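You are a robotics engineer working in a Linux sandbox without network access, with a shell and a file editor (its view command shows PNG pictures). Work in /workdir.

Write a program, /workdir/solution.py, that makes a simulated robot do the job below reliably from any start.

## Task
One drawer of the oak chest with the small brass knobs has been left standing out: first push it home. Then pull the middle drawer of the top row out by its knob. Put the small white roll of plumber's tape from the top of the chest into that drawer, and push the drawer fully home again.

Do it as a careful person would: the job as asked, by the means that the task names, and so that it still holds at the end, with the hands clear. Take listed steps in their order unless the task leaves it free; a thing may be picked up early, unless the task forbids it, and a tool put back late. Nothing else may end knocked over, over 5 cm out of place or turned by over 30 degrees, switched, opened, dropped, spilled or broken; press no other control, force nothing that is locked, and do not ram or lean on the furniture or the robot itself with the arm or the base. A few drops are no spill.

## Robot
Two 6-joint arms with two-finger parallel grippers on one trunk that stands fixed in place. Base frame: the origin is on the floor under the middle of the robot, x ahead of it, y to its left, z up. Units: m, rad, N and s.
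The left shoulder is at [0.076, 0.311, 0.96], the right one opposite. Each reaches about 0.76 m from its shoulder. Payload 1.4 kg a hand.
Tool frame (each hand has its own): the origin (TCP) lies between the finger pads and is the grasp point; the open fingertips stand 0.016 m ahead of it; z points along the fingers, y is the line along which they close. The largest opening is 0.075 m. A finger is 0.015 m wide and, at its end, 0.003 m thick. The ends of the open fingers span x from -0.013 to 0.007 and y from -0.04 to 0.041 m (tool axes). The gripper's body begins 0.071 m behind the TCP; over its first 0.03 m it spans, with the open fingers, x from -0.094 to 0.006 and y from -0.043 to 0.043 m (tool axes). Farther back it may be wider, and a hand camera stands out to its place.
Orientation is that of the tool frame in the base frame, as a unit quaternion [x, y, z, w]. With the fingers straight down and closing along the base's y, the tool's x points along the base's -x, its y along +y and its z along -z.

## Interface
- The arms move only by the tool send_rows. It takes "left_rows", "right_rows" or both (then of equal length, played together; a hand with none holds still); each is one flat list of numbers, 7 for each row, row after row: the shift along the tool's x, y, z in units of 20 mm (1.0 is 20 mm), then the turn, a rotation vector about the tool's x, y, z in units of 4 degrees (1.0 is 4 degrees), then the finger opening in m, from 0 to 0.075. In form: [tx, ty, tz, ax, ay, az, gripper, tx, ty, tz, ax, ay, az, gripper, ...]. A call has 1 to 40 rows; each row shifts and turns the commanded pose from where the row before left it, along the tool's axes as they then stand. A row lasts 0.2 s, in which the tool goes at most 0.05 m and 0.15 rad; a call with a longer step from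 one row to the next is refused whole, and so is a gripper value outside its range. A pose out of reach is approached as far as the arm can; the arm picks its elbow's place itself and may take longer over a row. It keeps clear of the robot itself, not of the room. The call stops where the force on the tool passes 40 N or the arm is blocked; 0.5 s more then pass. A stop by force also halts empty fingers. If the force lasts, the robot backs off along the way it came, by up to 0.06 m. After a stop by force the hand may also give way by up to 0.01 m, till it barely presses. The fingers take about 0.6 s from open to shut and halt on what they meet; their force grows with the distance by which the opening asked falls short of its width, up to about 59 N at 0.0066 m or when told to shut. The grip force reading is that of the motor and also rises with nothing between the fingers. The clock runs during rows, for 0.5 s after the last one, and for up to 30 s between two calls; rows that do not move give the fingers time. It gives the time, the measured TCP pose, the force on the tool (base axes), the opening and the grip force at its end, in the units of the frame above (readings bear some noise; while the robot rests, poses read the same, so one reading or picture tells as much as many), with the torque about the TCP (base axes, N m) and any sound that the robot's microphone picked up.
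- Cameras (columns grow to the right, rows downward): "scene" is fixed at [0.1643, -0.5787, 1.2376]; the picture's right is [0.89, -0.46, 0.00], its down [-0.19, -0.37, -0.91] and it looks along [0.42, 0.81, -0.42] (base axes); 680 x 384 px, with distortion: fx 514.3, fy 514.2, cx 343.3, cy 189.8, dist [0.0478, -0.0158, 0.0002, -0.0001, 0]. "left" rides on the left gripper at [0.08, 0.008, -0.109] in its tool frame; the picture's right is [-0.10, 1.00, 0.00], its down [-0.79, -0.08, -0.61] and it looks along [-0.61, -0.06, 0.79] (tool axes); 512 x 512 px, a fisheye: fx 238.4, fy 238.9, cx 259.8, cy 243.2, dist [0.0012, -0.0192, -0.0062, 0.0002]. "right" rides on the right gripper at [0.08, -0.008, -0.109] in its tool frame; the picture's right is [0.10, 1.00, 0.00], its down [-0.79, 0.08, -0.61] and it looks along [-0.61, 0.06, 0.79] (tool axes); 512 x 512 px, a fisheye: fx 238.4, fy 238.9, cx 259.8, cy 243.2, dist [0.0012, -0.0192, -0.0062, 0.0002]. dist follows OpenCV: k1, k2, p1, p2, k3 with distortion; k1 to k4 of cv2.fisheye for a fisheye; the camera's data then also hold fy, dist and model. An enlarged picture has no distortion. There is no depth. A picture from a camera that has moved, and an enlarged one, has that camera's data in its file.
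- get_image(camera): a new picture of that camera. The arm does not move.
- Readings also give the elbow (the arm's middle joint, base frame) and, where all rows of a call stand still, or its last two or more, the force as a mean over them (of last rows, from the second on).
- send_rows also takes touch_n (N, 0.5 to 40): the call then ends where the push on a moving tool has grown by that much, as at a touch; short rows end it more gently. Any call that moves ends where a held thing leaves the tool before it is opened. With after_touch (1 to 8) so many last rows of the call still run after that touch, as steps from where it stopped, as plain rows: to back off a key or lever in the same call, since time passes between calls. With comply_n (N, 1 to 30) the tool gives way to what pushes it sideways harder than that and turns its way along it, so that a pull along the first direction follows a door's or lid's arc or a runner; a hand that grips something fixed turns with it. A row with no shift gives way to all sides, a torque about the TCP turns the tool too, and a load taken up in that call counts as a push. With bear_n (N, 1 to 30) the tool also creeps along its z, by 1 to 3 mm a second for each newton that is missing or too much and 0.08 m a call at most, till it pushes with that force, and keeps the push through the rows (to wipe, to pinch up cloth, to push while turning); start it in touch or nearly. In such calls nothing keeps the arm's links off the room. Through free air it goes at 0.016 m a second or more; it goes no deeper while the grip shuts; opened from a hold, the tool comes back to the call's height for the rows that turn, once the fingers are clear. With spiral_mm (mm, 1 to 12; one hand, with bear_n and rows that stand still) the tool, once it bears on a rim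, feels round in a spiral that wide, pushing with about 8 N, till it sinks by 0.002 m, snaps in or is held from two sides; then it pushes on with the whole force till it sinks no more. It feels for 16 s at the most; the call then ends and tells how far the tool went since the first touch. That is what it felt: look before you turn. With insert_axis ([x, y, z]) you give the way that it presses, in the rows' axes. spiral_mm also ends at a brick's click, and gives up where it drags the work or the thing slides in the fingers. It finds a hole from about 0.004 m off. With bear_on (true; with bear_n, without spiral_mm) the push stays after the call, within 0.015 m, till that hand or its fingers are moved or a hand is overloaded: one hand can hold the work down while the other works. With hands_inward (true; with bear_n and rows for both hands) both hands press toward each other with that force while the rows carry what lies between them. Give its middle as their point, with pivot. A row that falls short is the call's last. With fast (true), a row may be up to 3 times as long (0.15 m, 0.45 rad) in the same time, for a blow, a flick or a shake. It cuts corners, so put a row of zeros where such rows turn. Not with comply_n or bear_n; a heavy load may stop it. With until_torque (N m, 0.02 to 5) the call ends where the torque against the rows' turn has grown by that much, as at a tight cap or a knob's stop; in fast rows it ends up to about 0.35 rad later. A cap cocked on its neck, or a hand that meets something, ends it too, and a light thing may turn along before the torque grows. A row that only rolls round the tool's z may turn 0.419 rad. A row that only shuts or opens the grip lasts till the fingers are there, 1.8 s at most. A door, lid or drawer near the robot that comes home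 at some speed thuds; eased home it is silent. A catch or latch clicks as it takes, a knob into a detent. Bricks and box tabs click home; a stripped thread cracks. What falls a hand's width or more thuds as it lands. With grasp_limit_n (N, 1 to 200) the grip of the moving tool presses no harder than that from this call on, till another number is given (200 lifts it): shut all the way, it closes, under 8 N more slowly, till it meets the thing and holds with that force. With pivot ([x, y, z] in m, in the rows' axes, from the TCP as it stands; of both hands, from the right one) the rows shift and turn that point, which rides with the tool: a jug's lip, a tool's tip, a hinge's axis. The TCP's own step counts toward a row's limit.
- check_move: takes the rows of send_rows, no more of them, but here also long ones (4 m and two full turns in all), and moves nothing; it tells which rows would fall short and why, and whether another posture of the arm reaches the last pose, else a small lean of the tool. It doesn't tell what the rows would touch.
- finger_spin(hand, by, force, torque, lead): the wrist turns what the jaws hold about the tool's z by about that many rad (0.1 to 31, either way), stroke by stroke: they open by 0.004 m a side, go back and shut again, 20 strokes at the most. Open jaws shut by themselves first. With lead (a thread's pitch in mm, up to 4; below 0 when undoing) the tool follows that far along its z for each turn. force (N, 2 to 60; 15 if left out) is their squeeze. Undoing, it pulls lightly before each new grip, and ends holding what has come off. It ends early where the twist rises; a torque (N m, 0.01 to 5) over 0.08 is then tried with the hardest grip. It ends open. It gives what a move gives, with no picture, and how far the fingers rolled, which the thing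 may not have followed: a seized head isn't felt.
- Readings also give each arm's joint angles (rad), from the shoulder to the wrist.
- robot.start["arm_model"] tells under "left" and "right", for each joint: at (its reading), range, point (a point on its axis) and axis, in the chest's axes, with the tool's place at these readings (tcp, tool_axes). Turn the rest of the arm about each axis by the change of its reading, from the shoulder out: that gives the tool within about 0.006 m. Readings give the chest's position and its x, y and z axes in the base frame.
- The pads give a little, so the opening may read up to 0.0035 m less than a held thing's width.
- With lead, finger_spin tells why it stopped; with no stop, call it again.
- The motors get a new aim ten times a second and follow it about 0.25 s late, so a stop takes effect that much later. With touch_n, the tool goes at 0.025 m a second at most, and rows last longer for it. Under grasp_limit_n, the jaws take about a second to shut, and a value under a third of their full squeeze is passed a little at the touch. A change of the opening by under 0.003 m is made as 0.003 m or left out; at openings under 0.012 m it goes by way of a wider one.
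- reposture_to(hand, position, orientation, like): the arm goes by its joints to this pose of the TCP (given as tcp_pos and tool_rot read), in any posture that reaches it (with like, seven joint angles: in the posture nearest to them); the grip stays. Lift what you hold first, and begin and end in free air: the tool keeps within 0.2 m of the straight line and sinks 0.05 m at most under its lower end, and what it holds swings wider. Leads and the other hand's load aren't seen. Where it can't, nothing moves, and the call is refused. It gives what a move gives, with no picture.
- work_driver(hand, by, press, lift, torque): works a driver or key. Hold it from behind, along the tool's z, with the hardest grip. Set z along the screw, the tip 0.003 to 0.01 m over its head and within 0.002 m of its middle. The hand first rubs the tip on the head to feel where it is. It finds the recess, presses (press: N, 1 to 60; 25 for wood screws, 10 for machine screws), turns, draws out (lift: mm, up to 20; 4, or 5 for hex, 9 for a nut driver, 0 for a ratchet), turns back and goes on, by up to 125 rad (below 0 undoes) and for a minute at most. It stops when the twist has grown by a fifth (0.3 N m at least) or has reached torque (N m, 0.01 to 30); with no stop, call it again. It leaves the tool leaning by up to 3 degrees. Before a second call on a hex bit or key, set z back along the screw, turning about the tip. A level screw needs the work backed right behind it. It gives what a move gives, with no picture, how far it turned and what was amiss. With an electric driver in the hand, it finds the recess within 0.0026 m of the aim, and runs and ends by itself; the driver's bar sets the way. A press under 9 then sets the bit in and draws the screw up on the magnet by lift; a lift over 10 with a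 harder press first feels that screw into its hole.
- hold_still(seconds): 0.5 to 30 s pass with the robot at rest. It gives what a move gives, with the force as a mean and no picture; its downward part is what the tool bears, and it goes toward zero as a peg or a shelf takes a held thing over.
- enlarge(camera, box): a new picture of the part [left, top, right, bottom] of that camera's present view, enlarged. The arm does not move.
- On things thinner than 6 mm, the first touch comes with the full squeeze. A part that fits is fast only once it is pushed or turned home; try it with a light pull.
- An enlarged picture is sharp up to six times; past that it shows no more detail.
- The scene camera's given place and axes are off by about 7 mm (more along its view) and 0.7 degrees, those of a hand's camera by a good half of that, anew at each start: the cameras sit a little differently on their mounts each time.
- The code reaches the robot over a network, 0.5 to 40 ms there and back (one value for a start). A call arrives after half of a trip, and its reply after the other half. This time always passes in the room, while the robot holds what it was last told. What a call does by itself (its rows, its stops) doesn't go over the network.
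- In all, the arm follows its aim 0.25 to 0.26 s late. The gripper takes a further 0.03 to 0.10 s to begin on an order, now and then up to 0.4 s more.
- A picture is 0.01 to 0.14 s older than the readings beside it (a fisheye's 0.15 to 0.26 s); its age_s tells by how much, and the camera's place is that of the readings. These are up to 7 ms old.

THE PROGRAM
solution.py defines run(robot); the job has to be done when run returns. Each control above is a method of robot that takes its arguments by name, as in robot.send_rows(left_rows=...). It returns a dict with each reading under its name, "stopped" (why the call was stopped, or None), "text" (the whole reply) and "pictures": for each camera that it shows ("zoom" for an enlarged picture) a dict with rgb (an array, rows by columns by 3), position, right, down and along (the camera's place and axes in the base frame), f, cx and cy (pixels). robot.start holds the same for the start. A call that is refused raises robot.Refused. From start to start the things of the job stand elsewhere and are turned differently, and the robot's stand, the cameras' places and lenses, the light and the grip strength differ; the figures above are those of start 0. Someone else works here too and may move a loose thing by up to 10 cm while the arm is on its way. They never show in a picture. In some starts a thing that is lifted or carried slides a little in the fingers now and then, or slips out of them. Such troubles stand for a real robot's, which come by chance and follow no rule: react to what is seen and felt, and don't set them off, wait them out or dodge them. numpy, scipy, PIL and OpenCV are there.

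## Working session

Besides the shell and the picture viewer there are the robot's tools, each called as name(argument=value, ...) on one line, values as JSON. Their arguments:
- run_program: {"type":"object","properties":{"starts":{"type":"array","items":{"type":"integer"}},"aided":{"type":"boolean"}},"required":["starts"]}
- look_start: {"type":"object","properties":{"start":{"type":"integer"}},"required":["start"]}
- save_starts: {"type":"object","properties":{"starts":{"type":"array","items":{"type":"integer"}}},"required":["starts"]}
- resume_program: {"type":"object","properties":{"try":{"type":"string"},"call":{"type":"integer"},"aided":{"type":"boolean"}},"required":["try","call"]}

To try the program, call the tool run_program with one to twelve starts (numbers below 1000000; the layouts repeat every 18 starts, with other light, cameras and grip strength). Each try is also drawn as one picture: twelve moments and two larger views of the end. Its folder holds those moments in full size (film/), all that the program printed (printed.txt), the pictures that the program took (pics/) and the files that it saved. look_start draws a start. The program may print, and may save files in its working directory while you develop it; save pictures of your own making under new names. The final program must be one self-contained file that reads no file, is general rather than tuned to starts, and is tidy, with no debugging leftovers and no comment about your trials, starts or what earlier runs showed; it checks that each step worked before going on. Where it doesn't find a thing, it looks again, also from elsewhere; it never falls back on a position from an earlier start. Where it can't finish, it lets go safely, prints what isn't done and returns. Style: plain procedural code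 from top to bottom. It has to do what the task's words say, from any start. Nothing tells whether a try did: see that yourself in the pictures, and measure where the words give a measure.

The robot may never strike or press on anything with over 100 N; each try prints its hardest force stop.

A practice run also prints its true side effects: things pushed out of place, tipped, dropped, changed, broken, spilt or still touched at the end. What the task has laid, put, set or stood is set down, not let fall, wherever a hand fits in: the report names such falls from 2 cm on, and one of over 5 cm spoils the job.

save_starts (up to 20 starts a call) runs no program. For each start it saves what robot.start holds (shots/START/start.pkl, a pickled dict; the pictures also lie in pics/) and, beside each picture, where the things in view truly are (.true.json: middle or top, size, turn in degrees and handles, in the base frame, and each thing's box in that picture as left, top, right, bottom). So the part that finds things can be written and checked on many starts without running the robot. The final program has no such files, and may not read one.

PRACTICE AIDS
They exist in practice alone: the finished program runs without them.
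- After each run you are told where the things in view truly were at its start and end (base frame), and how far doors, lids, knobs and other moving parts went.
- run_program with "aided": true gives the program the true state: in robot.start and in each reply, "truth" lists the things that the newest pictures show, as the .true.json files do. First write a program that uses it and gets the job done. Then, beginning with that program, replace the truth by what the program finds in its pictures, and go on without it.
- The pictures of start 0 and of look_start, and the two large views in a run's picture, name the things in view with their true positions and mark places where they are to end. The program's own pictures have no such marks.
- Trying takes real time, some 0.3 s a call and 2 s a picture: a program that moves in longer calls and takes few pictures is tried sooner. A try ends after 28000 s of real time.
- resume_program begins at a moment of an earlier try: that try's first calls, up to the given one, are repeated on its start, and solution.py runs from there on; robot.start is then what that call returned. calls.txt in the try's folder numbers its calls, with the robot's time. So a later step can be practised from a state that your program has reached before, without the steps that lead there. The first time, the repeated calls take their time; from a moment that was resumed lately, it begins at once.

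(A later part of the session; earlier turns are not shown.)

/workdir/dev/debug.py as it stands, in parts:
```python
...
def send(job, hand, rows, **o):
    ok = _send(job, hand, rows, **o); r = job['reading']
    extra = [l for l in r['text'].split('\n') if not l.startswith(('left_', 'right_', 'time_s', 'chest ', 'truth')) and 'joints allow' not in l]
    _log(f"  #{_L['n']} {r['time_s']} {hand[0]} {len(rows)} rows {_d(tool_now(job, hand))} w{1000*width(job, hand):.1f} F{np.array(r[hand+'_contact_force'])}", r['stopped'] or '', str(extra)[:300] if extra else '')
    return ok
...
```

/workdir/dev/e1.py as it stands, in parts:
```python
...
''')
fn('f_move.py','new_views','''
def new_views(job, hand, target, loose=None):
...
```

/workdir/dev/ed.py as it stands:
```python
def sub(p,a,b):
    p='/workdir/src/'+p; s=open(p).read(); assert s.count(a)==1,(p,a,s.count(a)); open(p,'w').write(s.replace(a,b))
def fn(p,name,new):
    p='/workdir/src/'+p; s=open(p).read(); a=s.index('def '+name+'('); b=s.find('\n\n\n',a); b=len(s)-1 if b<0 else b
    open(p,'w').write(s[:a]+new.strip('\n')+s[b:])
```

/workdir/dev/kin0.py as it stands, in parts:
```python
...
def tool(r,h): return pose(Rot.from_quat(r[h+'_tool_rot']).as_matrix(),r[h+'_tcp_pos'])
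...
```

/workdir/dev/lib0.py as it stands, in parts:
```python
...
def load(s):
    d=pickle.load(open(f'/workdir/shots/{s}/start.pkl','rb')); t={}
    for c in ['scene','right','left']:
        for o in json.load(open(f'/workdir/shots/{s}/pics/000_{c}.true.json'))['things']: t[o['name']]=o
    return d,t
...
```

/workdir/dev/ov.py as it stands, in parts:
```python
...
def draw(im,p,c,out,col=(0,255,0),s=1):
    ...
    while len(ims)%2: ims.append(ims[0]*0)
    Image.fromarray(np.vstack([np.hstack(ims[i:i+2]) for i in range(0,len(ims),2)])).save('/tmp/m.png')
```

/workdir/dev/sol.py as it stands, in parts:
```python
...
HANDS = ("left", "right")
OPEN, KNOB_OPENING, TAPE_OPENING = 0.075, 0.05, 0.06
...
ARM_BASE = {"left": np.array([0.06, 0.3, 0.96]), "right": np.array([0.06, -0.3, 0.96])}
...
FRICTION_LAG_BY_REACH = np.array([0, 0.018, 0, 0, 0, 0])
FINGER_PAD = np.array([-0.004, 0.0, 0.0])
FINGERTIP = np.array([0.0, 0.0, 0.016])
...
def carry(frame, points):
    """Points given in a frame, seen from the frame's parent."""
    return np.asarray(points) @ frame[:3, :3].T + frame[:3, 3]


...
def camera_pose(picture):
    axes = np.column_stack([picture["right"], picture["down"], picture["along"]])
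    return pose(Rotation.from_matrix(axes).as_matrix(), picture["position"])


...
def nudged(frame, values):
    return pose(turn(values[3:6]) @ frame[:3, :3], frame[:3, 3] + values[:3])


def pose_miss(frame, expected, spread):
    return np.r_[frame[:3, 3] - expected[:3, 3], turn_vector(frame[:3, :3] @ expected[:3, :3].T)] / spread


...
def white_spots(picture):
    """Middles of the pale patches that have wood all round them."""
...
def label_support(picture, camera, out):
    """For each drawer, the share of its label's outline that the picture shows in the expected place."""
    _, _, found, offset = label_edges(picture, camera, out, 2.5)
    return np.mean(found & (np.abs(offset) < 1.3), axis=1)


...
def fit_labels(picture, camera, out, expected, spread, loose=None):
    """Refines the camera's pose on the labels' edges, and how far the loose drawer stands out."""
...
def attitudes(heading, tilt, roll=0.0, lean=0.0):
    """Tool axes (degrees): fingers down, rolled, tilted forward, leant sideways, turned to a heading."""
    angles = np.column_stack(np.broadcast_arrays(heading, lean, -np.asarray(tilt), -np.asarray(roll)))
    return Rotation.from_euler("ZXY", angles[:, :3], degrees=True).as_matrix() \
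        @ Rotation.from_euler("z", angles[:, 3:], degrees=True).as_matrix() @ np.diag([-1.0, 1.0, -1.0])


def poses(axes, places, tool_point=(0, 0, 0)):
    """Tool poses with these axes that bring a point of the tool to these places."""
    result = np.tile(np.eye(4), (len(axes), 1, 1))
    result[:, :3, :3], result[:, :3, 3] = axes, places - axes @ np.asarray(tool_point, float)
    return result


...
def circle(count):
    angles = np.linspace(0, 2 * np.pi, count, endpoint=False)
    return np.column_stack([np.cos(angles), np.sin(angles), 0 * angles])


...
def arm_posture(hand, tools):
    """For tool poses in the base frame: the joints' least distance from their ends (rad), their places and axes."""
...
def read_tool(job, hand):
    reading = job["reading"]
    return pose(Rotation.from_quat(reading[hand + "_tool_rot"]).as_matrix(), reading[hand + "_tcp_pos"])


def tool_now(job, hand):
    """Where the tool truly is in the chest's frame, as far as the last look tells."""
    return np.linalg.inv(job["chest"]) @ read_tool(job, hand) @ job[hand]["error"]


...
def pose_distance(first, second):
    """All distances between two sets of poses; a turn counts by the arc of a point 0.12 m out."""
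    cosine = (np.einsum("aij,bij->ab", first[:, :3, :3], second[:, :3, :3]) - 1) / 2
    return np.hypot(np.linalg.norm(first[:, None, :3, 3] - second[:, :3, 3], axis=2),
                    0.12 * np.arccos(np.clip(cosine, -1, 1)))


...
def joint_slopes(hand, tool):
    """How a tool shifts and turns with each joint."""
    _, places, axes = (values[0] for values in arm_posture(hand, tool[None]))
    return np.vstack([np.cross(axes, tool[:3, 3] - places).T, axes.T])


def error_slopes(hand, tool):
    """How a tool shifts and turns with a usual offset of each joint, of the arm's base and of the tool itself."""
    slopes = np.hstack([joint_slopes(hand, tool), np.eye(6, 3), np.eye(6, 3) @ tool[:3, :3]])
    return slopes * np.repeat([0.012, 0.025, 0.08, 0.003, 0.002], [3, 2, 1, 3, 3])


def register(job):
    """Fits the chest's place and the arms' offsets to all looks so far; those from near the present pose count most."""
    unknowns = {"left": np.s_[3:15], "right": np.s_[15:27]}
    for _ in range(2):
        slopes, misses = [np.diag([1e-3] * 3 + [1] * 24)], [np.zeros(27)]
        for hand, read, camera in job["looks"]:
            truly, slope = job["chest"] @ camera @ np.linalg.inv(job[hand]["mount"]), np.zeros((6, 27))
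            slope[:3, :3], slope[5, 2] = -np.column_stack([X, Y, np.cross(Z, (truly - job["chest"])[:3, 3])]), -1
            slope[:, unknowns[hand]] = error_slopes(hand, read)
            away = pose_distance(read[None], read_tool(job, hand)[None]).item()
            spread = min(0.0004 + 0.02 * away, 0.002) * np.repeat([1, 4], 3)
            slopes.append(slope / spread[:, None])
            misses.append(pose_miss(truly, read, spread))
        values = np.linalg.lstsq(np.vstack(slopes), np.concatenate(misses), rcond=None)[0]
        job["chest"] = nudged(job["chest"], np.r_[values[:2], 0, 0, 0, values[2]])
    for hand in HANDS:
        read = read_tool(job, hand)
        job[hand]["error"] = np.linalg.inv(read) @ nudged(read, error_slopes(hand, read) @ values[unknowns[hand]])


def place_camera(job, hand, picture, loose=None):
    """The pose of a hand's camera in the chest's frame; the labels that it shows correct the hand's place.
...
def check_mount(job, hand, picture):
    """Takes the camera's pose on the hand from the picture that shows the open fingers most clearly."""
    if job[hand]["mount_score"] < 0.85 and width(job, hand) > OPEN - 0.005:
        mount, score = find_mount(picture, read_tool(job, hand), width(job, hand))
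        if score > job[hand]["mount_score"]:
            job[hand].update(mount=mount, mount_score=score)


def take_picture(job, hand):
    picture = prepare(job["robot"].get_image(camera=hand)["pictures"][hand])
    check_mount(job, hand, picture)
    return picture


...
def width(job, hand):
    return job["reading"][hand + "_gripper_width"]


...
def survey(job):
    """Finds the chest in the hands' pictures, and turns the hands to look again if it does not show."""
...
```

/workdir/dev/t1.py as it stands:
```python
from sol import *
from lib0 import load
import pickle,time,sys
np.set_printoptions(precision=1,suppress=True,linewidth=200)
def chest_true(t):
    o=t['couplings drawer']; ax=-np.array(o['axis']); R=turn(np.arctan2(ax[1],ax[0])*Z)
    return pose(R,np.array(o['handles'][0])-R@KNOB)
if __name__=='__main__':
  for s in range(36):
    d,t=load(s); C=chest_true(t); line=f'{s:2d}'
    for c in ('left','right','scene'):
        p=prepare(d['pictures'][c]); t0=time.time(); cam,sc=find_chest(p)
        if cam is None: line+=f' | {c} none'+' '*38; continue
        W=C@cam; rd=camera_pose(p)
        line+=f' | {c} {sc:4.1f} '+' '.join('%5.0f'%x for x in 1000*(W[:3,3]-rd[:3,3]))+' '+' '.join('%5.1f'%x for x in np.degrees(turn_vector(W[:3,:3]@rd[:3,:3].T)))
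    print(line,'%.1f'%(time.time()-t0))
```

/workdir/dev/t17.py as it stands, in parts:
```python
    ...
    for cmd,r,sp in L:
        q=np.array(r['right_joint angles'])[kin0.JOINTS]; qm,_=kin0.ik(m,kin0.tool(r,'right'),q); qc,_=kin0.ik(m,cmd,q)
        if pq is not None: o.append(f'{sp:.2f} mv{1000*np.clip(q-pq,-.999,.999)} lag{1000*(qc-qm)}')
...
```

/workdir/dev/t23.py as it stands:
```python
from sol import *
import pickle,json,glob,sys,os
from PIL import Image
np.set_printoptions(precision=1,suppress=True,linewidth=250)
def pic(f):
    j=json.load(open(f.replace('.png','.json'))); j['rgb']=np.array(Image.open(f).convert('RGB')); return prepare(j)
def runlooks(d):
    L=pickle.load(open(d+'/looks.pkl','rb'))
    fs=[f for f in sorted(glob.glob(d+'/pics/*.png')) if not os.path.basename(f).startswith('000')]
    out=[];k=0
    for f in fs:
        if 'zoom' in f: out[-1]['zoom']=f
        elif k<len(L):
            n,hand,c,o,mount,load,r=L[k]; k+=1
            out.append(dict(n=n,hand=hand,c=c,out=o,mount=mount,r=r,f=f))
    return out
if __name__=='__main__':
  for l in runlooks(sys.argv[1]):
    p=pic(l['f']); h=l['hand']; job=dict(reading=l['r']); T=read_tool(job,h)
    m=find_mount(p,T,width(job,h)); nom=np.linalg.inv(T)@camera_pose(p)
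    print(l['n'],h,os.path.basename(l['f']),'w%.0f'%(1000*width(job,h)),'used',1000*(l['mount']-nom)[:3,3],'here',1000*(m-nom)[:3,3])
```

```bash
cd /workdir/dev; cat > t31.py <<'E'
# gather well-labelled looks with refitted free poses
from t23 import *
from multiprocessing import Pool
from lib0 import load
from t1 import chest_true
def one(run):
    s=int(run.split('start')[1]); C=chest_true(load(s%18)[1]); res=[]; L=runlooks(run); last=None
    mounts={l['hand']:l['mount'] for l in L}
    for l in L:
        h=l['hand']; r=l['r']; T=read_tool(dict(reading=r),h)
        if last is not None and np.abs(T-last).max()<0.002: continue
        last=T; p=pic(l['f']); out=l['out'].copy(); out[:2]=-10
        if (label_support(p,l['c'],out)>0.6).sum()<3: continue
        c,_=fit_labels(p,l['c'],out,l['c'],np.repeat([0.03,0.1],3)); sup=(label_support(p,c,out)>0.6)
        if sup.sum()>=4 and sup.reshape(6,3).any(0).sum()>=2:
            res.append(dict(n=l['n'],h=h,T=T,W=C@c@np.linalg.inv(mounts[h]),q=np.array(r[h+'_joint angles'])[[0,1,3,4,5,6]],F=np.r_[r[h+'_contact_force'],r[h+'_wrist_torque']],k=sup.sum(),M=mounts[h]))
    return run,res
if __name__=='__main__':
    runs=[r for r in sorted(glob.glob('../runs/01[1-9]_*')) if os.path.exists(r+'/looks.pkl')]
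    with Pool(2) as P: R=dict(P.map(one,runs))
    pickle.dump(R,open('t31.pkl','wb'))
    for run,res in R.items():
        print(run)
        for d in res:
            J=joint_slopes(d['h'],d['T']); e=pose_miss(d['W'],d['T'],1)
            print('  ',d['n'],d['h'][0],d['k'],'q',d['q'],'dq',np.degrees(np.linalg.solve(J,e)),'tau',J.T@d['F'])
E
python t31.py > t31.out; grep -A14 "016_\|015_start39" t31.out | cut -c1-170
```

```text
../runs/015_start39
   2 l 14 q [ 0.1 -0.   1.6  1.5  1.6  0.1] dq [-0.4 -1.6  0.9 -1.5 -0.2  1.5] tau [ 0.  -0.1 -0.3 -0.1 -0.  -0. ]
   5 l 9 q [-0.4  0.8  2.1 -0.5  0.5 -0.7] dq [-0.1 -1.1  2.2 -3.3  0.1  1.1] tau [-0.2 -1.  -0.8 -0.3  0.2  0. ]
   16 l 5 q [-0.2  0.9  1.8 -0.5  0.7 -0.4] dq [-0.2 -1.2  2.4 -2.9 -0.2  1.4] tau [ 0.2  1.  -0.3 -0.  -0.6  0.1]
   18 l 9 q [ 0.1  0.7  2.3 -0.8  1.  -0.3] dq [-0.1 -1.1  1.8 -2.2 -0.3  2. ] tau [ 0.3  0.9 -0.3  0.1 -0.4  0.1]
   23 l 6 q [ 0.2  0.8  2.1 -0.7  1.1 -0.3] dq [-0.4 -1.1  1.9 -2.1 -0.7  1.9] tau [ 0.1 -0.5 -0.2 -0.1  0.1 -0. ]
   33 l 16 q [-0.4  0.5  2.8 -0.7  0.6 -0.9] dq [ 0.1 -1.2  1.8 -2.7  0.4  1.5] tau [-0.3  0.8  0.2  0.2 -0.3  0. ]
   36 l 14 q [-0.2 -0.2  2.1  1.   1.1 -0.8] dq [-0.  -1.8  1.1 -1.6 -0.   1.5] tau [-0.1  0.3  1.2  0.8 -0.1 -0.1]
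   142 l 9 q [-0.5  0.6  2.6 -0.7  0.5 -0.8] dq [ 0.  -0.9  2.1 -3.6  0.4  1.1] tau [-0.5 -0.1  0.5  0.2  0.3 -0.1]
   154 l 7 q [-0.   0.8  2.2 -0.9  0.8 -0.3] dq [-0.3 -1.   2.  -2.6 -0.3  1.7] tau [-0.   0.8 -0.4  0.1 -0.4  0. ]
../runs/015_start41
   2 r 15 q [-0.   0.5  1.6  1.   1.6 -0. ] dq [-1.   2.4 -3.1  2.6 -1.9  0.2] tau [ 0.1 -0.2  0.   0.2 -0.   0. ]
   5 r 14 q [0.8 0.3 1.5 0.9 2.  0.7] dq [-1.8  1.6 -1.3  2.  -2.2 -0.6] tau [-0.2 -0.4 -1.2 -1.   0.1  0.1]
   8 r 7 q [ 1.2  0.8  1.8 -0.3  2.7  0.7] dq [-1.9  1.   0.   0.  -3.2 -1.7] tau [ 0.1  1.5  1.   0.4 -0.2 -0. ]
   20 r 4 q [ 1.   1.   1.6 -0.4  2.5  0.5] dq [-2.1  1.4 -1.2  1.9 -3.  -0.8] tau [ 0.1  0.7 -0.7 -0.3 -0.7  0.1]
--
../runs/016_start39
   4 l 14 q [ 0.1  0.   1.9  0.8  1.2 -0.6] dq [-0.2 -1.9  1.6 -1.8 -0.4  1.4] tau [ 0.2 -0.1 -0.7 -0.6 -0.1  0.1]
   7 l 9 q [-0.4  0.8  2.1 -0.4  0.5 -0.7] dq [-0.1 -1.3  2.6 -3.4  0.1  1.2] tau [-0.5 -0.5  0.7  0.3  0.6 -0.1]
   20 l 5 q [-0.2  1.   1.8 -0.6  0.7 -0.4] dq [-0.2 -1.2  2.3 -2.6 -0.2  1.5] tau [ 0.4  0.4 -0.8 -0.2 -0.6  0.1]
   22 l 9 q [ 0.1  0.7  2.3 -0.8  1.  -0.3] dq [-0.2 -1.2  2.  -2.1 -0.5  2. ] tau [ 0.   1.1  0.1  0.2 -0.2  0.1]
   28 l 6 q [ 0.2  0.8  2.1 -0.7  1.1 -0.3] dq [-0.2 -1.2  2.1 -2.3 -0.7  1.9] tau [ 0.3  0.4  0.1  0.1 -0.2  0. ]
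   36 l 16 q [-0.4  0.5  2.8 -0.6  0.7 -0.9] dq [-0.  -1.4  1.9 -2.7  0.2  1.2] tau [-0.1  0.6  0.   0.1 -0.3  0. ]
   46 r 6 q [1.1 0.7 0.9 1.2 2.  0.8] dq [-3.   1.3 -2.3  6.  -1.5 -3.4] tau [ 0.8 -1.2 -2.1 -1.8 -0.2  0.2]
   90 l 6 q [ 0.1  0.   1.9  0.8  1.2 -0.6] dq [-0.5 -1.8  1.6 -2.  -0.5  1.2] tau [ 0.   0.5  1.4  0.9 -0.1 -0.1]
   93 l 9 q [-0.5  0.6  2.5 -0.6  0.4 -0.8] dq [ 0.1 -1.1  2.2 -3.7  0.4  0.9] tau [-0.1 -0.5  0.  -0.   0.3 -0. ]
   106 l 8 q [-0.   0.8  2.2 -0.8  0.9 -0.3] dq [-0.3 -1.2  2.1 -2.4 -0.5  1.7] tau [ 0.3  0.4 -0.6 -0.1 -0.4  0. ]
../runs/016_start42
   2 r 14 q [0.8 0.2 1.6 0.9 2.  0.7] dq [-0.8 -2.1  2.  -2.1 -2.9  5.7] tau [-0.1 -0.8 -0.6  0.   0.1 -0. ]
   5 r 8 q [ 1.2  0.9  1.7 -0.2  2.7  0.6] dq [-0.4 -1.6  3.1 -3.1 -2.7  5.9] tau [-0.  -0.6 -0.4 -0.1  0.1 -0. ]
   20 r 7 q [ 0.6  0.7  2.3 -0.9  1.8  0. ] dq [-1.3 -1.6  2.8 -3.  -3.3  5.3] tau [-0.1  1.3  0.8  0.5 -0.  -0. ]
   24 r 5 q [ 0.6  0.8  2.  -0.7  1.8  0. ] dq [-1.  -1.7  3.1 -3.2 -3.1  5.3] tau [-0.  -0.5  0.6  0.2  0.1 -0. ]
   31 r 9 q [ 0.9  0.3  2.6 -0.7  2.1  0.2] dq [-0.6 -2.3  2.5 -2.2 -2.8  5.6] tau [-0.4  1.   0.9  0.5  0.1 -0. ]
   91 r 7 q [ 0.8  0.3  3.  -1.2  2.1  0.1] dq [-0.8 -2.3  2.5 -2.1 -2.9  5.6] tau [-0.2 -0.8 -0.8 -0.5  0.1 -0. ]
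   104 r 7 q [ 0.5  0.7  2.4 -1.1  1.8 -0. ] dq [-1.5 -1.5  2.7 -3.  -3.5  5.3] tau [-0.4  0.9  0.1  0.4  0.  -0.1]
   107 r 16 q [0.7 0.5 1.3 1.  1.9 0.5] dq [-1.  -2.4  3.3 -3.1 -3.2  5.3] tau [ 0.3 -0.4 -1.3 -1.1 -0.1  0.2]
../runs/016_start48
   5 r 14 q [0.8 0.4 1.3 1.  2.  0.8] dq [-1.2  2.7 -3.   3.4  0.  -3.6] tau [ 0.2 -0.7 -1.8 -1.3  0.   0.2]
   9 r 5 q [ 1.1  1.   1.7 -0.7  2.4  0.4] dq [-1.6  1.9 -2.1  3.  -1.2 -3.8] tau [-0.7  1.3  1.5  0.7  0.3 -0.2]
   25 r 6 q [1.  0.9 0.8 0.7 2.  0.5] dq [-1.1  3.6 -5.2  5.1 -0.6 -3.4] tau [ 0.5 -0.3 -1.1 -1.1 -0.2  0.2]
   28 r 8 q [ 0.7  0.9  1.8 -0.5  2.2  0.5] dq [-1.   2.1 -3.2  4.1 -0.7 -3.5] tau [ 0.  -0.   0.9  0.4  0.2 -0.1]
   31 r 4 q [ 0.7  1.   1.6 -0.4  2.1  0.4] dq [-0.9  2.3 -4.   4.9 -0.7 -3.2] tau [ 0.2 -0.8  0.5  0.2  0.3  0. ]
   38 r 8 q [ 1.   0.5  2.2 -0.3  2.4  0.7] dq [-2.   1.9 -1.5  1.4 -1.1 -4.8] tau [-0.6  1.3  1.1  0.4 -0.  -0.1]
   47 l 8 q [0.8 0.5 1.3 1.  1.9 0.7] dq [-1.3 -2.7  3.8 -4.4 -1.4 -4.4] tau [ 0.3 -0.1 -1.3 -1.3 -0.1 -0.2]
   100 l 7 q [ 1.1  0.7  2.1 -0.5  2.6  0.5] dq [-1.7 -1.4  2.8 -4.7 -1.6 -3.6] tau [ 0.3  0.   0.8  0.3 -0.3  0.1]
   112 l 5 q [ 0.8  1.1  1.5 -0.4  2.3  0.3] dq [-0.9 -2.   4.8 -6.2 -1.2 -3. ] tau [-0.2  0.6 -0.5 -0.2  0.5 -0. ]
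../runs/016_start55
   3 r 14 q [ 1.  -0.2  2.1  0.9  2.   0.9] dq [-0.3  0.3  0.5 -0.5  1.6  0.2] tau [ 0.3 -0.5 -1.3 -0.7 -0.1  0. ]
   21 r 8 q [ 0.7  0.6  2.7 -1.2  2.  -0.1] dq [-0.7  0.2 -0.2  0.3  0.1 -0.1] tau [ 0.3 -1.  -0.7 -0.5 -0.1  0. ]
   26 r 5 q [ 0.7  0.7  2.5 -1.   2.  -0.1] dq [-0.3  0.2 -0.1  0.3  0.4  0.1] tau [ 0.3 -0.1  0.5  0.   0.   0. ]
   33 r 6 q [ 0.9  0.2  2.8 -0.8  2.2  0.1] dq [-0.9  0.9  0.2 -1.2  0.3 -0.5] tau [-0.5  0.8  0.6  0.4  0.1  0. ]
   52 r 11 q [ 1.2 -0.2  2.1  1.1  2.   1.1] dq [-0.7  0.2  0.6 -0.7  1.5 -0.3] tau [-0.1  0.5  1.1  0.5 -0.  -0.1]
   60 l 14 q [1.2 0.6 1.1 1.2 2.1 1.2] dq [ 0.9  1.4 -0.6  0.9 -1.2  3.1] tau [ 1.   1.   2.   1.6 -0.2  0.3]
   63 l 4 q [0.5 0.5 1.3 0.8 1.7 0.3] dq [ 0.3  1.7 -2.3  1.9 -0.2  2.4] tau [-0.1 -0.5 -1.1 -0.8  0.1 -0.1]
   91 r 14 q [ 1.  -0.2  2.1  0.9  2.   0.9] dq [-0.5  0.2  0.5 -0.5  1.3 -0.1] tau [-0.3  0.5  1.5  1.   0.1 -0.2]
   94 r 4 q [ 0.8  0.2  2.8 -0.9  1.6  0. ] dq [-0.6  0.2 -0.   0.6  0.5  0. ] tau [ 0.  -0.7 -0.7 -0.4  0.   0. ]
   108 r 4 q [ 0.7  0.6  2.5 -0.9  1.4 -0.1] dq [-0.7  0.3 -0.1  0.7  0.5  0.1] tau [-0.1 -0.3  0.2  0.   0.   0.1]
```

```bash
cd /workdir/dev; cat > t32.py <<'E'
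from sol import *
import pickle,sys
from scipy.optimize import minimize
np.set_printoptions(precision=2,suppress=True,linewidth=250)
R=pickle.load(open('t31.pkl','rb'))
G={}
for run,res in R.items():
    for d in res: G.setdefault((run.split('start')[1],d['h']),[]).append(d)
def sk(v): return np.cross(np.eye(3),v)
def blocks(d):
    T=d['T']; Rm=T[:3,:3]; h=d['h']; J=joint_slopes(h,T); _,P,A=(v[0] for v in arm_posture(h,T[None])); B={}
    for j in range(6): B['j%d'%j]=J[:,j:j+1]
    B['base']=np.eye(6,3); B['tp']=np.eye(6,3)@Rm
    for k in range(3): B['tr%d'%k]=np.vstack([0*Rm,Rm])[:,k:k+1]
    B['wr']=np.vstack([0*Rm,np.eye(3)])
    B['fr']=np.vstack([np.cross(Rm.T,T[:3,3]-carry(T,[-0.044,0,-0.13])).T,Rm])
    B['cr']=np.vstack([np.cross(Rm.T,T[:3,3]-carry(T,d['M'][:3,3])).T,Rm])
    B['br']=np.vstack([np.cross(np.eye(3),T[:3,3]-ARM_BASE[h]).T,np.eye(3)])
    com=[(P[1]+P[2])/2,(P[2]+P[3])/2,carry(T,[-0.04,0,-0.13])]; ms=[1.2,1.0,1.4]
    tq=[sum(mm*np.cross(c-P[j],-9.8*Z)@A[j] for c,mm in list(zip(com,ms))[min(j-1,2):]) for j in (1,2,3,4,5)]
    for j in range(5): B['sag%d'%(j+1)]=J[:,j+1:j+2]*tq[j]/5
    B['harm']=np.hstack([J*np.sin(d['q']),J*np.cos(d['q'])]); B['harm2']=np.hstack([J*np.sin(2*d['q']),J*np.cos(2*d['q'])])
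    B['gain']=J*(d['q']-[0,0.6,1.8,0,1.57,0])
    tau=J.T@d['F']; B['fric']=J*np.tanh(tau/[.3,.7,.7,.4,.2,.1])
    return B
D=[]
for k,l in G.items():
    Bs=[blocks(d) for d in l]; n=len(l)
    K={key:(lambda A:A@A.T)(np.vstack([b[key] for b in Bs])) for key in Bs[0]}
    from scipy.linalg import block_diag
    K['np']=np.kron(np.eye(n),np.diag([1,1,1,0,0,0.])); K['nr']=np.kron(np.eye(n),np.diag([0,0,0.,1,1,1]))
    K['nj']=block_diag(*[(lambda J:J@J.T)(joint_slopes(d['h'],d['T'])) for d in l])
    D.append((K,np.concatenate([pose_miss(d['W'],d['T'],1) for d in l])))
def fit(keys):
    def f(x):
        s=np.exp(2*x); t=0; g=np.zeros(len(x))
        for K,y in D:
            C=sum(a*K[k] for a,k in zip(s,keys)); Ci=np.linalg.inv(C); al=Ci@y; t+=0.5*(y@al+np.linalg.slogdet(C)[1]); W=Ci-np.outer(al,al)
            g+=[a*np.sum(W*K[k]) for a,k in zip(s,keys)]
        return t,g
    r=minimize(f,np.log([0.003]*len(keys)),jac=True,method='L-BFGS-B',bounds=[(-11,0)]*len(keys))
    print('%.0f'%r.fun,' '.join('%s=%.1f'%(k,1000*v) for k,v in zip(keys,np.exp(r.x))),flush=True); return dict(zip(keys,np.exp(r.x)))
if __name__=='__main__':
    print(len(D),sum(len(y)//6 for K,y in D))
    base=['j%d'%j for j in range(6)]+['base','tp','np','nr']; tr=['tr0','tr1','tr2']; sag=['sag%d'%j for j in range(1,6)]
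    fit(base)
    for e in (tr,['wr'],['fr'],['cr'],['br'],sag,['harm'],['gain'],['fric'],['nj']): fit(base+e)
    fit(list(D[0][0]))
E
python t32.py
```

```text
42 305
-9332 j0=8.2 j1=4.2 j2=9.4 j3=38.0 j4=21.2 j5=49.8 base=5.5 tp=2.3 np=1.3 nr=4.5
-9534 j0=7.9 j1=7.1 j2=7.7 j3=34.4 j4=22.4 j5=49.3 base=5.2 tp=1.1 np=1.3 nr=3.2 tr0=9.3 tr1=12.4 tr2=0.2
-9567 j0=7.7 j1=6.2 j2=8.4 j3=34.8 j4=21.9 j5=49.1 base=5.4 tp=1.2 np=1.2 nr=3.1 wr=9.3
-9518 j0=8.0 j1=7.1 j2=7.4 j3=34.5 j4=22.7 j5=48.0 base=5.2 tp=1.8 np=1.3 nr=3.2 fr=11.0
-9519 j0=8.0 j1=6.3 j2=7.9 j3=34.6 j4=22.6 j5=48.2 base=5.2 tp=1.7 np=1.3 nr=3.2 cr=10.7
-9746 j0=0.0 j1=16.6 j2=5.9 j3=36.9 j4=21.8 j5=49.0 base=5.3 tp=1.4 np=0.9 nr=3.1 br=10.6
-9443 j0=7.9 j1=0.0 j2=5.5 j3=39.6 j4=20.6 j5=49.7 base=5.6 tp=2.5 np=1.1 nr=3.9 sag1=0.0 sag2=9.0 sag3=53.5 sag4=101.3 sag5=3.0
-9420 j0=7.0 j1=0.0 j2=8.7 j3=37.5 j4=20.9 j5=49.7 base=5.4 tp=2.2 np=1.1 nr=3.8 harm=4.8
-9421 j0=8.0 j1=0.0 j2=7.5 j3=37.4 j4=21.0 j5=49.7 base=5.4 tp=2.1 np=1.1 nr=3.8 gain=4.9
-9333 j0=8.2 j1=4.1 j2=9.4 j3=38.1 j4=21.2 j5=49.9 base=5.5 tp=2.3 np=1.2 nr=4.5 fric=0.6
-9420 j0=7.8 j1=0.1 j2=9.6 j3=38.5 j4=21.2 j5=49.3 base=5.4 tp=2.3 np=0.6 nr=3.7 nj=2.4
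-10265 j0=0.0 j1=7.0 j2=6.8 j3=35.9 j4=21.4 j5=49.0 base=5.1 tp=0.9 tr0=4.4 tr1=3.9 tr2=0.0 wr=1.9 fr=0.2 cr=0.2 br=10.0 sag1=4.3 sag2=0.0 sag3=40.0 sag4=51.8 sag5=3.0 harm=0.0 harm2=0.0 gain=1.3 fric=0.4 np=0.5 nr=1.1 nj=1.1
```

```bash
cd /workdir/dev; cat > t33.py <<'E'
from t32 import *
base=['j%d'%j for j in range(6)]+['base','br','tp','np','nr','nj']
fit(base); fit(base+['sag3']); fit(base+['sag3','sag4']); fit(base+['tr0','tr1'])
H=fit(base+['sag1','sag2','sag3','sag4','sag5','tr0','tr1'])
# global means
keys=['j1','j2','j3','j4','j5','base','br','tp','tr0','tr1','sag1','sag2','sag3','sag4','sag5','fric']
N=0;b=0
for (K,y),l in zip(D,G.values()):
    Bs=[blocks(d) for d in l]; A=np.vstack([np.hstack([B[k] for k in keys]) for B in Bs]); Ci=np.linalg.inv(sum(v*v*K[k] for k,v in H.items())); N=N+A.T@Ci@A; b=b+A.T@Ci@y
x=np.linalg.solve(N,b); sd=np.sqrt(np.diag(np.linalg.inv(N))); i=0
for k in keys:
    n=Bs[0][k].shape[1]; print(k,1000*x[i:i+n],'+-',1000*sd[i:i+n]); i+=n
for (K,y),(key,l) in zip(D,G.items()):
    if len(l)<7: continue
    Bs=[blocks(d) for d in l]; al=np.linalg.solve(sum(v*v*K[k] for k,v in H.items()),y)
    print(key,*[k+str((1000*H[k]**2*np.vstack([B[k] for B in Bs]).T@al).round(0)) for k in ['j1','j2','j3','j4','j5','base','br','sag3','sag4','tr0','tr1']])
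E
python t33.py
```

```text
-9995 j0=0.0 j1=12.0 j2=7.4 j3=36.6 j4=21.8 j5=49.1 base=5.2 br=10.4 tp=1.1 np=0.4 nr=1.3 nj=2.0
-10149 j0=0.0 j1=13.3 j2=6.4 j3=37.1 j4=21.6 j5=49.1 base=5.2 br=10.6 tp=1.1 np=0.5 nr=1.1 nj=1.4 sag3=46.0
-10150 j0=0.0 j1=12.4 j2=5.7 j3=37.7 j4=21.4 j5=48.6 base=5.2 br=10.6 tp=1.0 np=0.5 nr=1.1 nj=1.4 sag3=46.8 sag4=12.0
-10070 j0=0.0 j1=10.9 j2=6.5 j3=36.0 j4=21.7 j5=49.0 base=5.0 br=9.7 tp=1.0 np=0.4 nr=1.2 nj=1.8 tr0=8.4 tr1=4.1
-10259 j0=0.0 j1=6.8 j2=6.9 j3=36.2 j4=21.5 j5=49.0 base=5.1 br=10.1 tp=0.9 np=0.5 nr=1.1 nj=1.2 sag1=4.4 sag2=0.0 sag3=40.3 sag4=53.2 sag5=3.0 tr0=4.8 tr1=4.2
j1 [3.62] +- [1.69]
j2 [4.69] +- [1.44]
j3 [-7.49] +- [5.68]
j4 [-7.92] +- [3.4]
j5 [2.36] +- [7.59]
base [ 2.08 -1.05 -0.81] +- [0.82 0.86 0.87]
br [  0.69 -16.42  -1.86] +- [1.67 1.73 1.62]
tp [ 0.07  0.44 -0.84] +- [0.25 0.35 0.23]
tr0 [2.22] +- [1.02]
tr1 [0.29] +- [0.91]
sag1 [4.6] +- [0.86]
sag2 [1.58] +- [0.82]
sag3 [41.13] +- [7.24]
sag4 [64.04] +- [12.88]
sag5 [295.82] +- [180.48]
fric [ 0.66  0.82 -0.18 -0.28 -0.26  0.42] +- [0.15 0.18 0.25 0.3  0.17 0.21]
('1', 'right') j1[3.] j2[8.] j3[5.] j4[15.] j5[14.] base[ 5. -1. -1.] br[ -3. -14.   5.] sag3[35.] sag4[88.] tr0[1.] tr1[-1.]
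('11', 'right') j1[7.] j2[6.] j3[6.] j4[-2.] j5[-50.] base[ 5.  1. -1.] br[  2. -18.  -1.] sag3[36.] sag4[5.] tr0[-2.] tr1[2.]
('13', 'right') j1[3.] j2[5.] j3[16.] j4[-20.] j5[29.] base[ 6. -2. -3.] br[ -1. -19.  -7.] sag3[42.] sag4[56.] tr0[-3.] tr1[-2.]
('3', 'left') j1[14.] j2[9.] j3[-40.] j4[-1.] j5[26.] base[-5. -1.  1.] br[ -2. -28.  -0.] sag3[31.] sag4[71.] tr0[-3.] tr1[-9.]
('0', 'right') j1[0.] j2[4.] j3[-23.] j4[26.] j5[56.] base[-1. -1. -3.] br[ -2. -16.   9.] sag3[37.] sag4[24.] tr0[1.] tr1[3.]
('12', 'left') j1[3.] j2[2.] j3[-64.] j4[-6.] j5[-59.] base[-12.   3.   3.] br[  1. -11.  -4.] sag3[27.] sag4[41.] tr0[4.] tr1[-6.]
('6', 'right') j1[-6.] j2[5.] j3[-45.] j4[-48.] j5[93.] base[-7. -6.  3.] br[  1.  -6. -15.] sag3[42.] sag4[51.] tr0[5.] tr1[3.]
('7', 'left') j1[1.] j2[9.] j3[-51.] j4[-6.] j5[-39.] base[-10.   3.   1.] br[ -0. -11.  -4.] sag3[22.] sag4[47.] tr0[2.] tr1[-2.]
('40', 'right') j1[6.] j2[2.] j3[-5.] j4[2.] j5[-24.] base[ 2.  2. -1.] br[ -6. -19.   1.] sag3[51.] sag4[-16.] tr0[0.] tr1[1.]
('43', 'left') j1[-1.] j2[8.] j3[-52.] j4[-5.] j5[-41.] base[-11.   3.   1.] br[  2. -11.  -5.] sag3[37.] sag4[55.] tr0[5.] tr1[2.]
('44', 'right') j1[1.] j2[5.] j3[-3.] j4[-6.] j5[-87.] base[ 4.  3. -2.] br[ -6. -21.   0.] sag3[46.] sag4[18.] tr0[-1.] tr1[-2.]
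('47', 'right') j1[7.] j2[8.] j3[4.] j4[2.] j5[-42.] base[ 6.  1. -2.] br[  1. -20.   2.] sag3[33.] sag4[33.] tr0[2.] tr1[-2.]
('51', 'right') j1[6.] j2[-1.] j3[33.] j4[4.] j5[-13.] base[10. -1. -2.] br[  3. -10.   5.] sag3[44.] sag4[17.] tr0[7.] tr1[4.]
('53', 'right') j1[-0.] j2[12.] j3[-50.] j4[14.] j5[-3.] base[-6.  1.  2.] br[  2. -12.   5.] sag3[41.] sag4[-18.] tr0[4.] tr1[3.]
('36', 'right') j1[5.] j2[0.] j3[-25.] j4[24.] j5[47.] base[-3. -1. -2.] br[  1. -17.   9.] sag3[42.] sag4[34.] tr0[3.] tr1[2.]
('38', 'right') j1[-5.] j2[2.] j3[-3.] j4[-44.] j5[35.] base[ 2. -4. -0.] br[ -7.  -9. -10.] sag3[42.] sag4[25.] tr0[-1.] tr1[1.]
('39', 'left') j1[5.] j2[12.] j3[-38.] j4[1.] j5[32.] base[-4. -1.  2.] br[  1. -21.  -0.] sag3[32.] sag4[-16.] tr0[-4.] tr1[2.]
('42', 'right') j1[-1.] j2[2.] j3[-44.] j4[-50.] j5[97.] base[-7. -7.  2.] br[  3.  -7. -14.] sag3[42.] sag4[50.] tr0[-2.] tr1[1.]
('46', 'right') j1[-3.] j2[1.] j3[-5.] j4[-20.] j5[30.] base[-0. -1. -2.] br[ -4. -10. -10.] sag3[30.] sag4[22.] tr0[-0.] tr1[2.]
('48', 'right') j1[7.] j2[1.] j3[48.] j4[-9.] j5[-37.] base[15. -1. -2.] br[ -2. -11.   1.] sag3[39.] sag4[-5.] tr0[6.] tr1[-4.]
('49', 'right') j1[3.] j2[3.] j3[13.] j4[-22.] j5[36.] base[ 7. -3. -3.] br[ -2. -22.  -6.] sag3[48.] sag4[23.] tr0[-7.] tr1[-2.]
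('50', 'right') j1[8.] j2[-2.] j3[-65.] j4[-53.] j5[5.] base[-14.  -4.   1.] br[ -4. -18. -14.] sag3[57.] sag4[14.] tr0[6.] tr1[2.]
('55', 'right') j1[1.] j2[11.] j3[4.] j4[17.] j5[19.] base[ 6. -1. -1.] br[ -3. -11.   6.] sag3[33.] sag4[54.] tr0[-1.] tr1[-5.]
('65', 'right') j1[9.] j2[5.] j3[6.] j4[-3.] j5[-38.] base[ 5.  1. -0.] br[ -1. -18.  -0.] sag3[35.] sag4[-30.] tr0[-2.] tr1[-4.]
```

```bash
cd /workdir/dev; cat > t34.py <<'E'
from t32 import *
def home(h):
    return poses(attitudes([0],0),[0.255,0.47 if h=='left' else -0.1,1.028])[0]
def model(name):
    def m(d):
        B=blocks(d); J=np.hstack([B['j%d'%j] for j in range(6)]); z=np.zeros(6)
        if name=='old': return error_slopes(d['h'],d['T']),z
        A=np.hstack([J*[0,.007,.007,.036,.022,.05],B['base']*.005,B['br']*.01,B['tp']*.001])
        if name=='br': return A,z
        s=.041*B['sag3']+.05*B['sag4']
        if name=='br+sag': return np.hstack([A,s]),z
        if name=='br+meansag': return A,s[:,0]
        if name=='meansag': return np.hstack([J*[0.008,.007,.007,.036,.022,.05],B['base']*.005,B['tp']*.001]),s[:,0]
        if name=='br+tcpsag': return A,-J[:,3:5]@J[2,3:5]*0.05
        A=np.hstack([J*[0,.005,.005,.036,.022,.05],B['base']*[.007,.003,.002],B['br']*[.004,.006,.007],B['tp']*.001])
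        mean=s[:,0]-0.016*B['br'][:,1]+J@[0,.0036,.0047,0,0,0]+.0046*B['sag1'][:,0]
        if name=='full': return A,mean
        if name=='full,tcp': return A,mean-s[:,0]-J[:,3:5]@J[2,3:5]*0.05
        if name=='simple': return A,-J@(J[2]*[0,0.025,0.02,0.05,0.05,0])-0.016*B['br'][:,1]
        if name=='simple,nobr': return np.hstack([J*[0.008,.007,.007,.036,.022,.05],B['base']*.005,B['tp']*.001]),-J@(J[2]*[0,0.025,0.02,0.05,0.05,0])-0.016*B['br'][:,1]
    return m
for name in ['old','br','br+sag','meansag','br+meansag','br+tcpsag','full','full,tcp','simple','simple,nobr']:
    m=model(name); E=[[],[],[]]
    for l in G.values():
        M=[m(d) for d in l]; Ys=[pose_miss(d['W'],d['T'],1)-mm[1] for d,mm in zip(l,M)]
        for j in range(len(l)):
            for k,use in enumerate(([],[0],range(j))):
                if k and not j: continue
                n=M[0][0].shape[1]; A=[np.eye(n)]; y=[np.zeros(n)]
                for i in use:
                    sp=min(0.0004+0.02*pose_distance(l[i]['T'][None],l[j]['T'][None]).item(),0.002 if name=='old' else 0.001)*np.repeat([1,4 if name=='old' else 2.5],3); A.append(M[i][0]/sp[:,None]); y.append(Ys[i]/sp)
                e=Ys[j]-M[j][0]@np.linalg.lstsq(np.vstack(A),np.concatenate(y),rcond=None)[0]; E[k].append([1000*np.linalg.norm(e[:3]),np.degrees(np.linalg.norm(e[3:]))])
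    print(name.ljust(12),*['| rms %s max %s'%(np.sqrt(np.mean(np.square(e),0)),np.max(e,0)) for e in E])
E
python t34.py
```

```text
old          | rms [8.81 3.99] max [31.53  7.98] | rms [6.92 1.17] max [15.03  3.48] | rms [3.83 0.61] max [13.88  2.01]
br           | rms [8.81 3.99] max [31.53  7.98] | rms [6.11 1.18] max [13.67  3.13] | rms [3.31 0.57] max [11.3   2.04]
br+sag       | rms [8.81 3.99] max [31.53  7.98] | rms [6.1  1.18] max [13.62  3.12] | rms [3.18 0.52] max [11.31  2.03]
meansag      | rms [8.73 4.03] max [31.03  8.14] | rms [4.55 0.92] max [10.38  2.9 ] | rms [3.24 0.54] max [10.72  1.79]
br+meansag   | rms [8.73 4.03] max [31.03  8.14] | rms [5.29 0.96] max [12.01  3.24] | rms [2.97 0.45] max [10.2   1.69]
br+tcpsag    | rms [8.74 4.02] max [31.27  8.01] | rms [5.36 0.96] max [12.09  3.3 ] | rms [3.   0.46] max [10.26  1.75]
full         | rms [8.35 4.06] max [30.62  9.11] | rms [3.15 0.58] max [6.92 2.41] | rms [1.99 0.3 ] max [6.35 0.96]
full,tcp     | rms [8.27 4.04] max [30.86  8.97] | rms [3.12 0.57] max [6.68 2.36] | rms [1.99 0.3 ] max [6.2  0.99]
simple       | rms [8.27 4.02] max [30.69  8.94] | rms [3.41 0.61] max [7.3 2.5] | rms [2.07 0.32] max [6.3  1.09]
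simple,nobr  | rms [8.27 4.02] max [30.69  8.94] | rms [3.55 0.68] max [7.61 3.19] | rms [2.16 0.36] max [7.1  1.18]
```

```bash
cd /workdir/dev; cat > t35.py <<'E'
from t32 import *
from lib0 import load
from t1 import chest_true
H=dict(j1=.005,j2=.005,j3=.036,j4=.022,j5=.05,base=.005,br=.006,tp=.001,np=.0005,nr=.0011,nj=.0012)
for cols in ('c b j','c b','c j','c'):
  N=0;b=0
  for (K,y),l in zip(D,G.values()):
    A=[]
    for d in l:
        B=blocks(d); J=joint_slopes(d['h'],d['T']); A.append(np.hstack([dict(c=-(J*J[2])[:,1:5],b=B['br'][:,1:2],j=J[:,1:3])[k] for k in cols.split()]))
    A=np.vstack(A); Ci=np.linalg.inv(sum(v*v*K[k] for k,v in H.items())); N=N+A.T@Ci@A; b=b+A.T@Ci@y
  x=np.linalg.solve(N,b); print(cols,1000*x,1000*np.sqrt(np.diag(np.linalg.inv(N))),'gain',0.5*x@b)
E
python t35.py
```

```text
c b j [ 16.2   8.4  44.1  37.7 -15.7   5.2   2.9] [1.6 2.9 2.3 4.3 1.  1.3 1.3] gain 639.1624823655327
c b [ 18.9  11.7  41.8  34.2 -15.2] [1.3 2.4 2.3 4.2 1. ] gain 624.4390466152695
c j [15.4  9.5 43.9 26.5  3.3  2.7] [1.6 2.9 2.3 4.2 1.3 1.3] gain 520.4513117678966
c [17.  12.7 42.3 24.3] [1.3 2.4 2.3 4.2] gain 512.6007030627272
```

```bash
cd /workdir/dev; cp sol.py sol_old.py; cat > e2.py <<'E'
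from ed import *
fn('f_move.py','error_slopes','''
def reading_error(hand, tool):
    """The usual shift and turn of a tool from its reading, and how they vary with offsets of the joints and the arm's base."""
    joints = joint_slopes(hand, tool)
    base_turns = np.vstack([np.cross(np.eye(3), tool[:3, 3] - ARM_BASE[hand]).T, np.eye(3)])
    usual = base_turns @ ARM_LEAN - joints @ (JOINT_SAG * joints[2])
    return usual, np.hstack([joints * JOINT_OFFSET, 0.005 * base_turns, 0.005 * np.eye(6, 3)])
''')
fn('f_move.py','register','''
def register(job):
    """Fits the chest's place and the arms' offsets to all looks so far; those from near the present pose count most."""
    unknowns = {"left": np.s_[3:15], "right": np.s_[15:27]}
    for _ in range(2):
        slopes, misses = [np.diag([1e-3] * 3 + [1] * 24)], [np.zeros(27)]
        for hand, read, camera in job["looks"]:
            truly, slope = job["chest"] @ camera @ np.linalg.inv(job[hand]["mount"]), np.zeros((6, 27))
            slope[:3, :3], slope[5, 2] = -np.column_stack([X, Y, np.cross(Z, (truly - job["chest"])[:3, 3])]), -1
            usual, slope[:, unknowns[hand]] = reading_error(hand, read)
            away = pose_distance(read[None], read_tool(job, hand)[None]).item()
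            spread = min(0.0004 + 0.02 * away, 0.0012) * np.repeat([1, 3], 3)
            slopes.append(slope / spread[:, None])
            misses.append(pose_miss(truly, read, spread) - usual / spread)
        values = np.linalg.lstsq(np.vstack(slopes), np.concatenate(misses), rcond=None)[0]
        job["chest"] = nudged(job["chest"], np.r_[values[:2], 0, 0, 0, values[2]])
    for hand in HANDS:
        read = read_tool(job, hand)
        usual, slope = reading_error(hand, read)
        job[hand]["error"] = np.linalg.inv(read) @ nudged(read, usual + slope @ values[unknowns[hand]])
''')
sub('a_head.py','FINGER_PAD =','''JOINT_SAG = np.array([0, 0.019, 0.012, 0.042, 0.034, 0])                # rad for each metre of level reach
JOINT_OFFSET = np.array([0.005, 0.005, 0.005, 0.036, 0.022, 0.05])      # rad, the usual size of the unknown offsets
ARM_LEAN = -0.015 * Y
FINGER_PAD =''')
E
python e2.py; sh build.sh; cat > t36.py <<'E'
# replay of the registration on logged looks
import sol,sol_old,pickle,numpy as np
from lib0 import load
from t1 import chest_true
np.set_printoptions(precision=2,suppress=True,linewidth=250)
R=pickle.load(open('t31.pkl','rb'))
for m in (sol_old,sol):
    E={0:[],1:[],2:[]}
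    for run,res in R.items():
        C=chest_true(load(int(run.split('start')[1])%18)[1])
        job=dict(chest=C,looks=[],reading={},left={},right={})
        for h in sol.HANDS: job['reading'].update({h+'_tcp_pos':[0.3,0,1],h+'_tool_rot':[0,1,0,0]})
        for d in res:
            h=d['h']; job[h]['mount']=d['M']; job['reading'].update({h+'_tcp_pos':d['T'][:3,3],h+'_tool_rot':sol.Rotation.from_matrix(d['T'][:3,:3]).as_quat()})
            W=np.linalg.inv(C)@d['W']
            if job['looks']:
                m.register(job); e=m.pose_miss(m.tool_now(job,h),W,1); E[min(2,sum(l[0]==h for l in job['looks']))].append([1000*np.linalg.norm(e[:3]),np.degrees(np.linalg.norm(e[3:]))])
            job['looks'].append((h,d['T'],W@d['M']))
    print(m.__name__,*['| %d rms %s max %s'%(len(e),np.sqrt(np.mean(np.square(e),0)),np.max(e,0)) for e in E.values()])
E
python t36.py
```

```text
sol_old | 15 rms [17.45  4.8 ] max [30.89  7.42] | 47 rms [12.51  2.36] max [37.94  6.02] | 209 rms [3.06 0.49] max [10.89  2.14]
sol | 15 rms [16.87  4.69] max [32.23  7.96] | 47 rms [11.61  2.09] max [36.54  6.23] | 209 rms [1.89 0.29] max [5.65 1.8 ]
```

```bash
cd /workdir/dev; cat > rp.py <<'E'
# replay of a run's looks through the present place_camera
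from t23 import *
import sol,copy
from lib0 import load
def startjob(run):
    import re
    ps={h:pic(f'{run}/pics/000_{h}.png') for h in HANDS}; r={'pictures':ps}
    d=load(int(run.split('start')[1])%18)[0]
    for h in HANDS:
        M=np.linalg.inv(read_tool(dict(reading=d),h))@camera_pose(d['pictures'][h])
        l=[l for l in runlooks(run) if l['hand']==h]
        if l: M=np.linalg.inv(read_tool(dict(reading=l[0]['r']),h))@camera_pose(pic(l[0]['f']))
        T=camera_pose(ps[h])@np.linalg.inv(M); r.update({h+'_tcp_pos':T[:3,3],h+'_tool_rot':Rotation.from_matrix(T[:3,:3]).as_quat(),h+'_gripper_width':0.075})
    job={"reading":r,"chest":np.eye(4),"out":np.zeros(18),"looks":[],"busy":None}
    for h in HANDS: job[h]={"error":np.eye(4),"lead":np.zeros(6),"strain":np.zeros(6),"load":None,"opening":OPEN}
    survey(job); return job
def replay(run):
    job=startjob(run)
    for l in runlooks(run):
        h=l['hand']; p=pic(l['f']); job['reading']=l['r']; job['out']=l['out']; register(job); check_mount(job,h,p)
        l['pre']=tool_now(job,h)@job[h]['mount']; l['job']=copy.deepcopy(job); n=len(job['looks'])
        l['c']=place_camera(job,h,p,0 if l['out'][1]==0 else 1); l['used']=len(job['looks'])>n; l['p']=p
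        yield l
if __name__=='__main__':
    from ov import draw
    ims=[]
    for l in replay(sys.argv[1]):
        print(l['n'],l['hand'],l['used'],(label_support(l['p'],l['c'],l['out'])>0.6).sum(),pose_miss(l['c'],l['pre'],np.repeat([1e-3,0.01745],3)))
        if str(l['n']) in sys.argv[2:]:
            p=l['p']; im=cv2.resize(p['rgb'],None,fx=1.5,fy=1.5,interpolation=cv2.INTER_CUBIC); draw(im,p,l['c'],l['out'],s=1.5); cv2.putText(im,str(l['n']),(5,20),0,0.7,(0,255,0),2)
            for u in white_spots(p): cv2.circle(im,tuple(int(1.5*x) for x in u),4,(255,0,255),2)
            ims.append(im[:480])
    while len(ims)%2: ims.append(ims[0]*0)
    if ims: Image.fromarray(np.vstack([np.hstack(ims[i:i+2]) for i in range(0,len(ims),2)])).save('/tmp/m.png')
E
python rp.py ../runs/016_start39 44 46 49 57 61 84
```

```text
4 left True 15 [-0.6  0.9 -1.   1.  -0.2  0.4]
5 left True 15 [-0.5  0.   0.2  0.  -0.   0. ]
7 left True 11 [ 1.4 -2.8  0.3 -0.2 -0.1 -0.4]
20 left True 7 [ 0.2 -0.3 -0.5 -0.   0.1 -0.2]
22 left True 10 [-1.5  1.7 -0.2  0.3  0.2 -0.1]
28 left True 7 [-0.8  0.9 -0.3  0.2  0.1  0.1]
36 left True 17 [ 1.1 -1.3  0.1 -0.2 -0.2  0. ]
37 left True 18 [ 0.2 -0.3  0.1 -0.1 -0.   0. ]
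40 left True 4 [ 0.2  0.5 -0.3  0.  -0.   0.1]
44 right True 8 [28.5 -1.4  4.5 -6.8 -0.4  0.1]
46 right True 7 [1.5 1.9 2.2 0.7 0.2 0.2]
49 right False 0 [0. 0. 0. 0. 0. 0.]
52 right False 0 [0. 0. 0. 0. 0. 0.]
54 right False 0 [0. 0. 0. 0. 0. 0.]
57 right False 0 [0. 0. 0. 0. 0. 0.]
61 right False 0 [0. 0. 0. 0. 0. 0.]
84 right False 1 [-3.  -0.5 -2.8 -0.6  0.3  0.8]
90 left True 7 [ 0.9 -0.9 -0.1  0.1 -0.1  0. ]
93 left True 11 [ 0.3 -0.8 -0.6 -0.1 -0.2 -0.1]
106 left True 10 [-0.3 -0.7 -0.4 -0.   0.1 -0.1]
```

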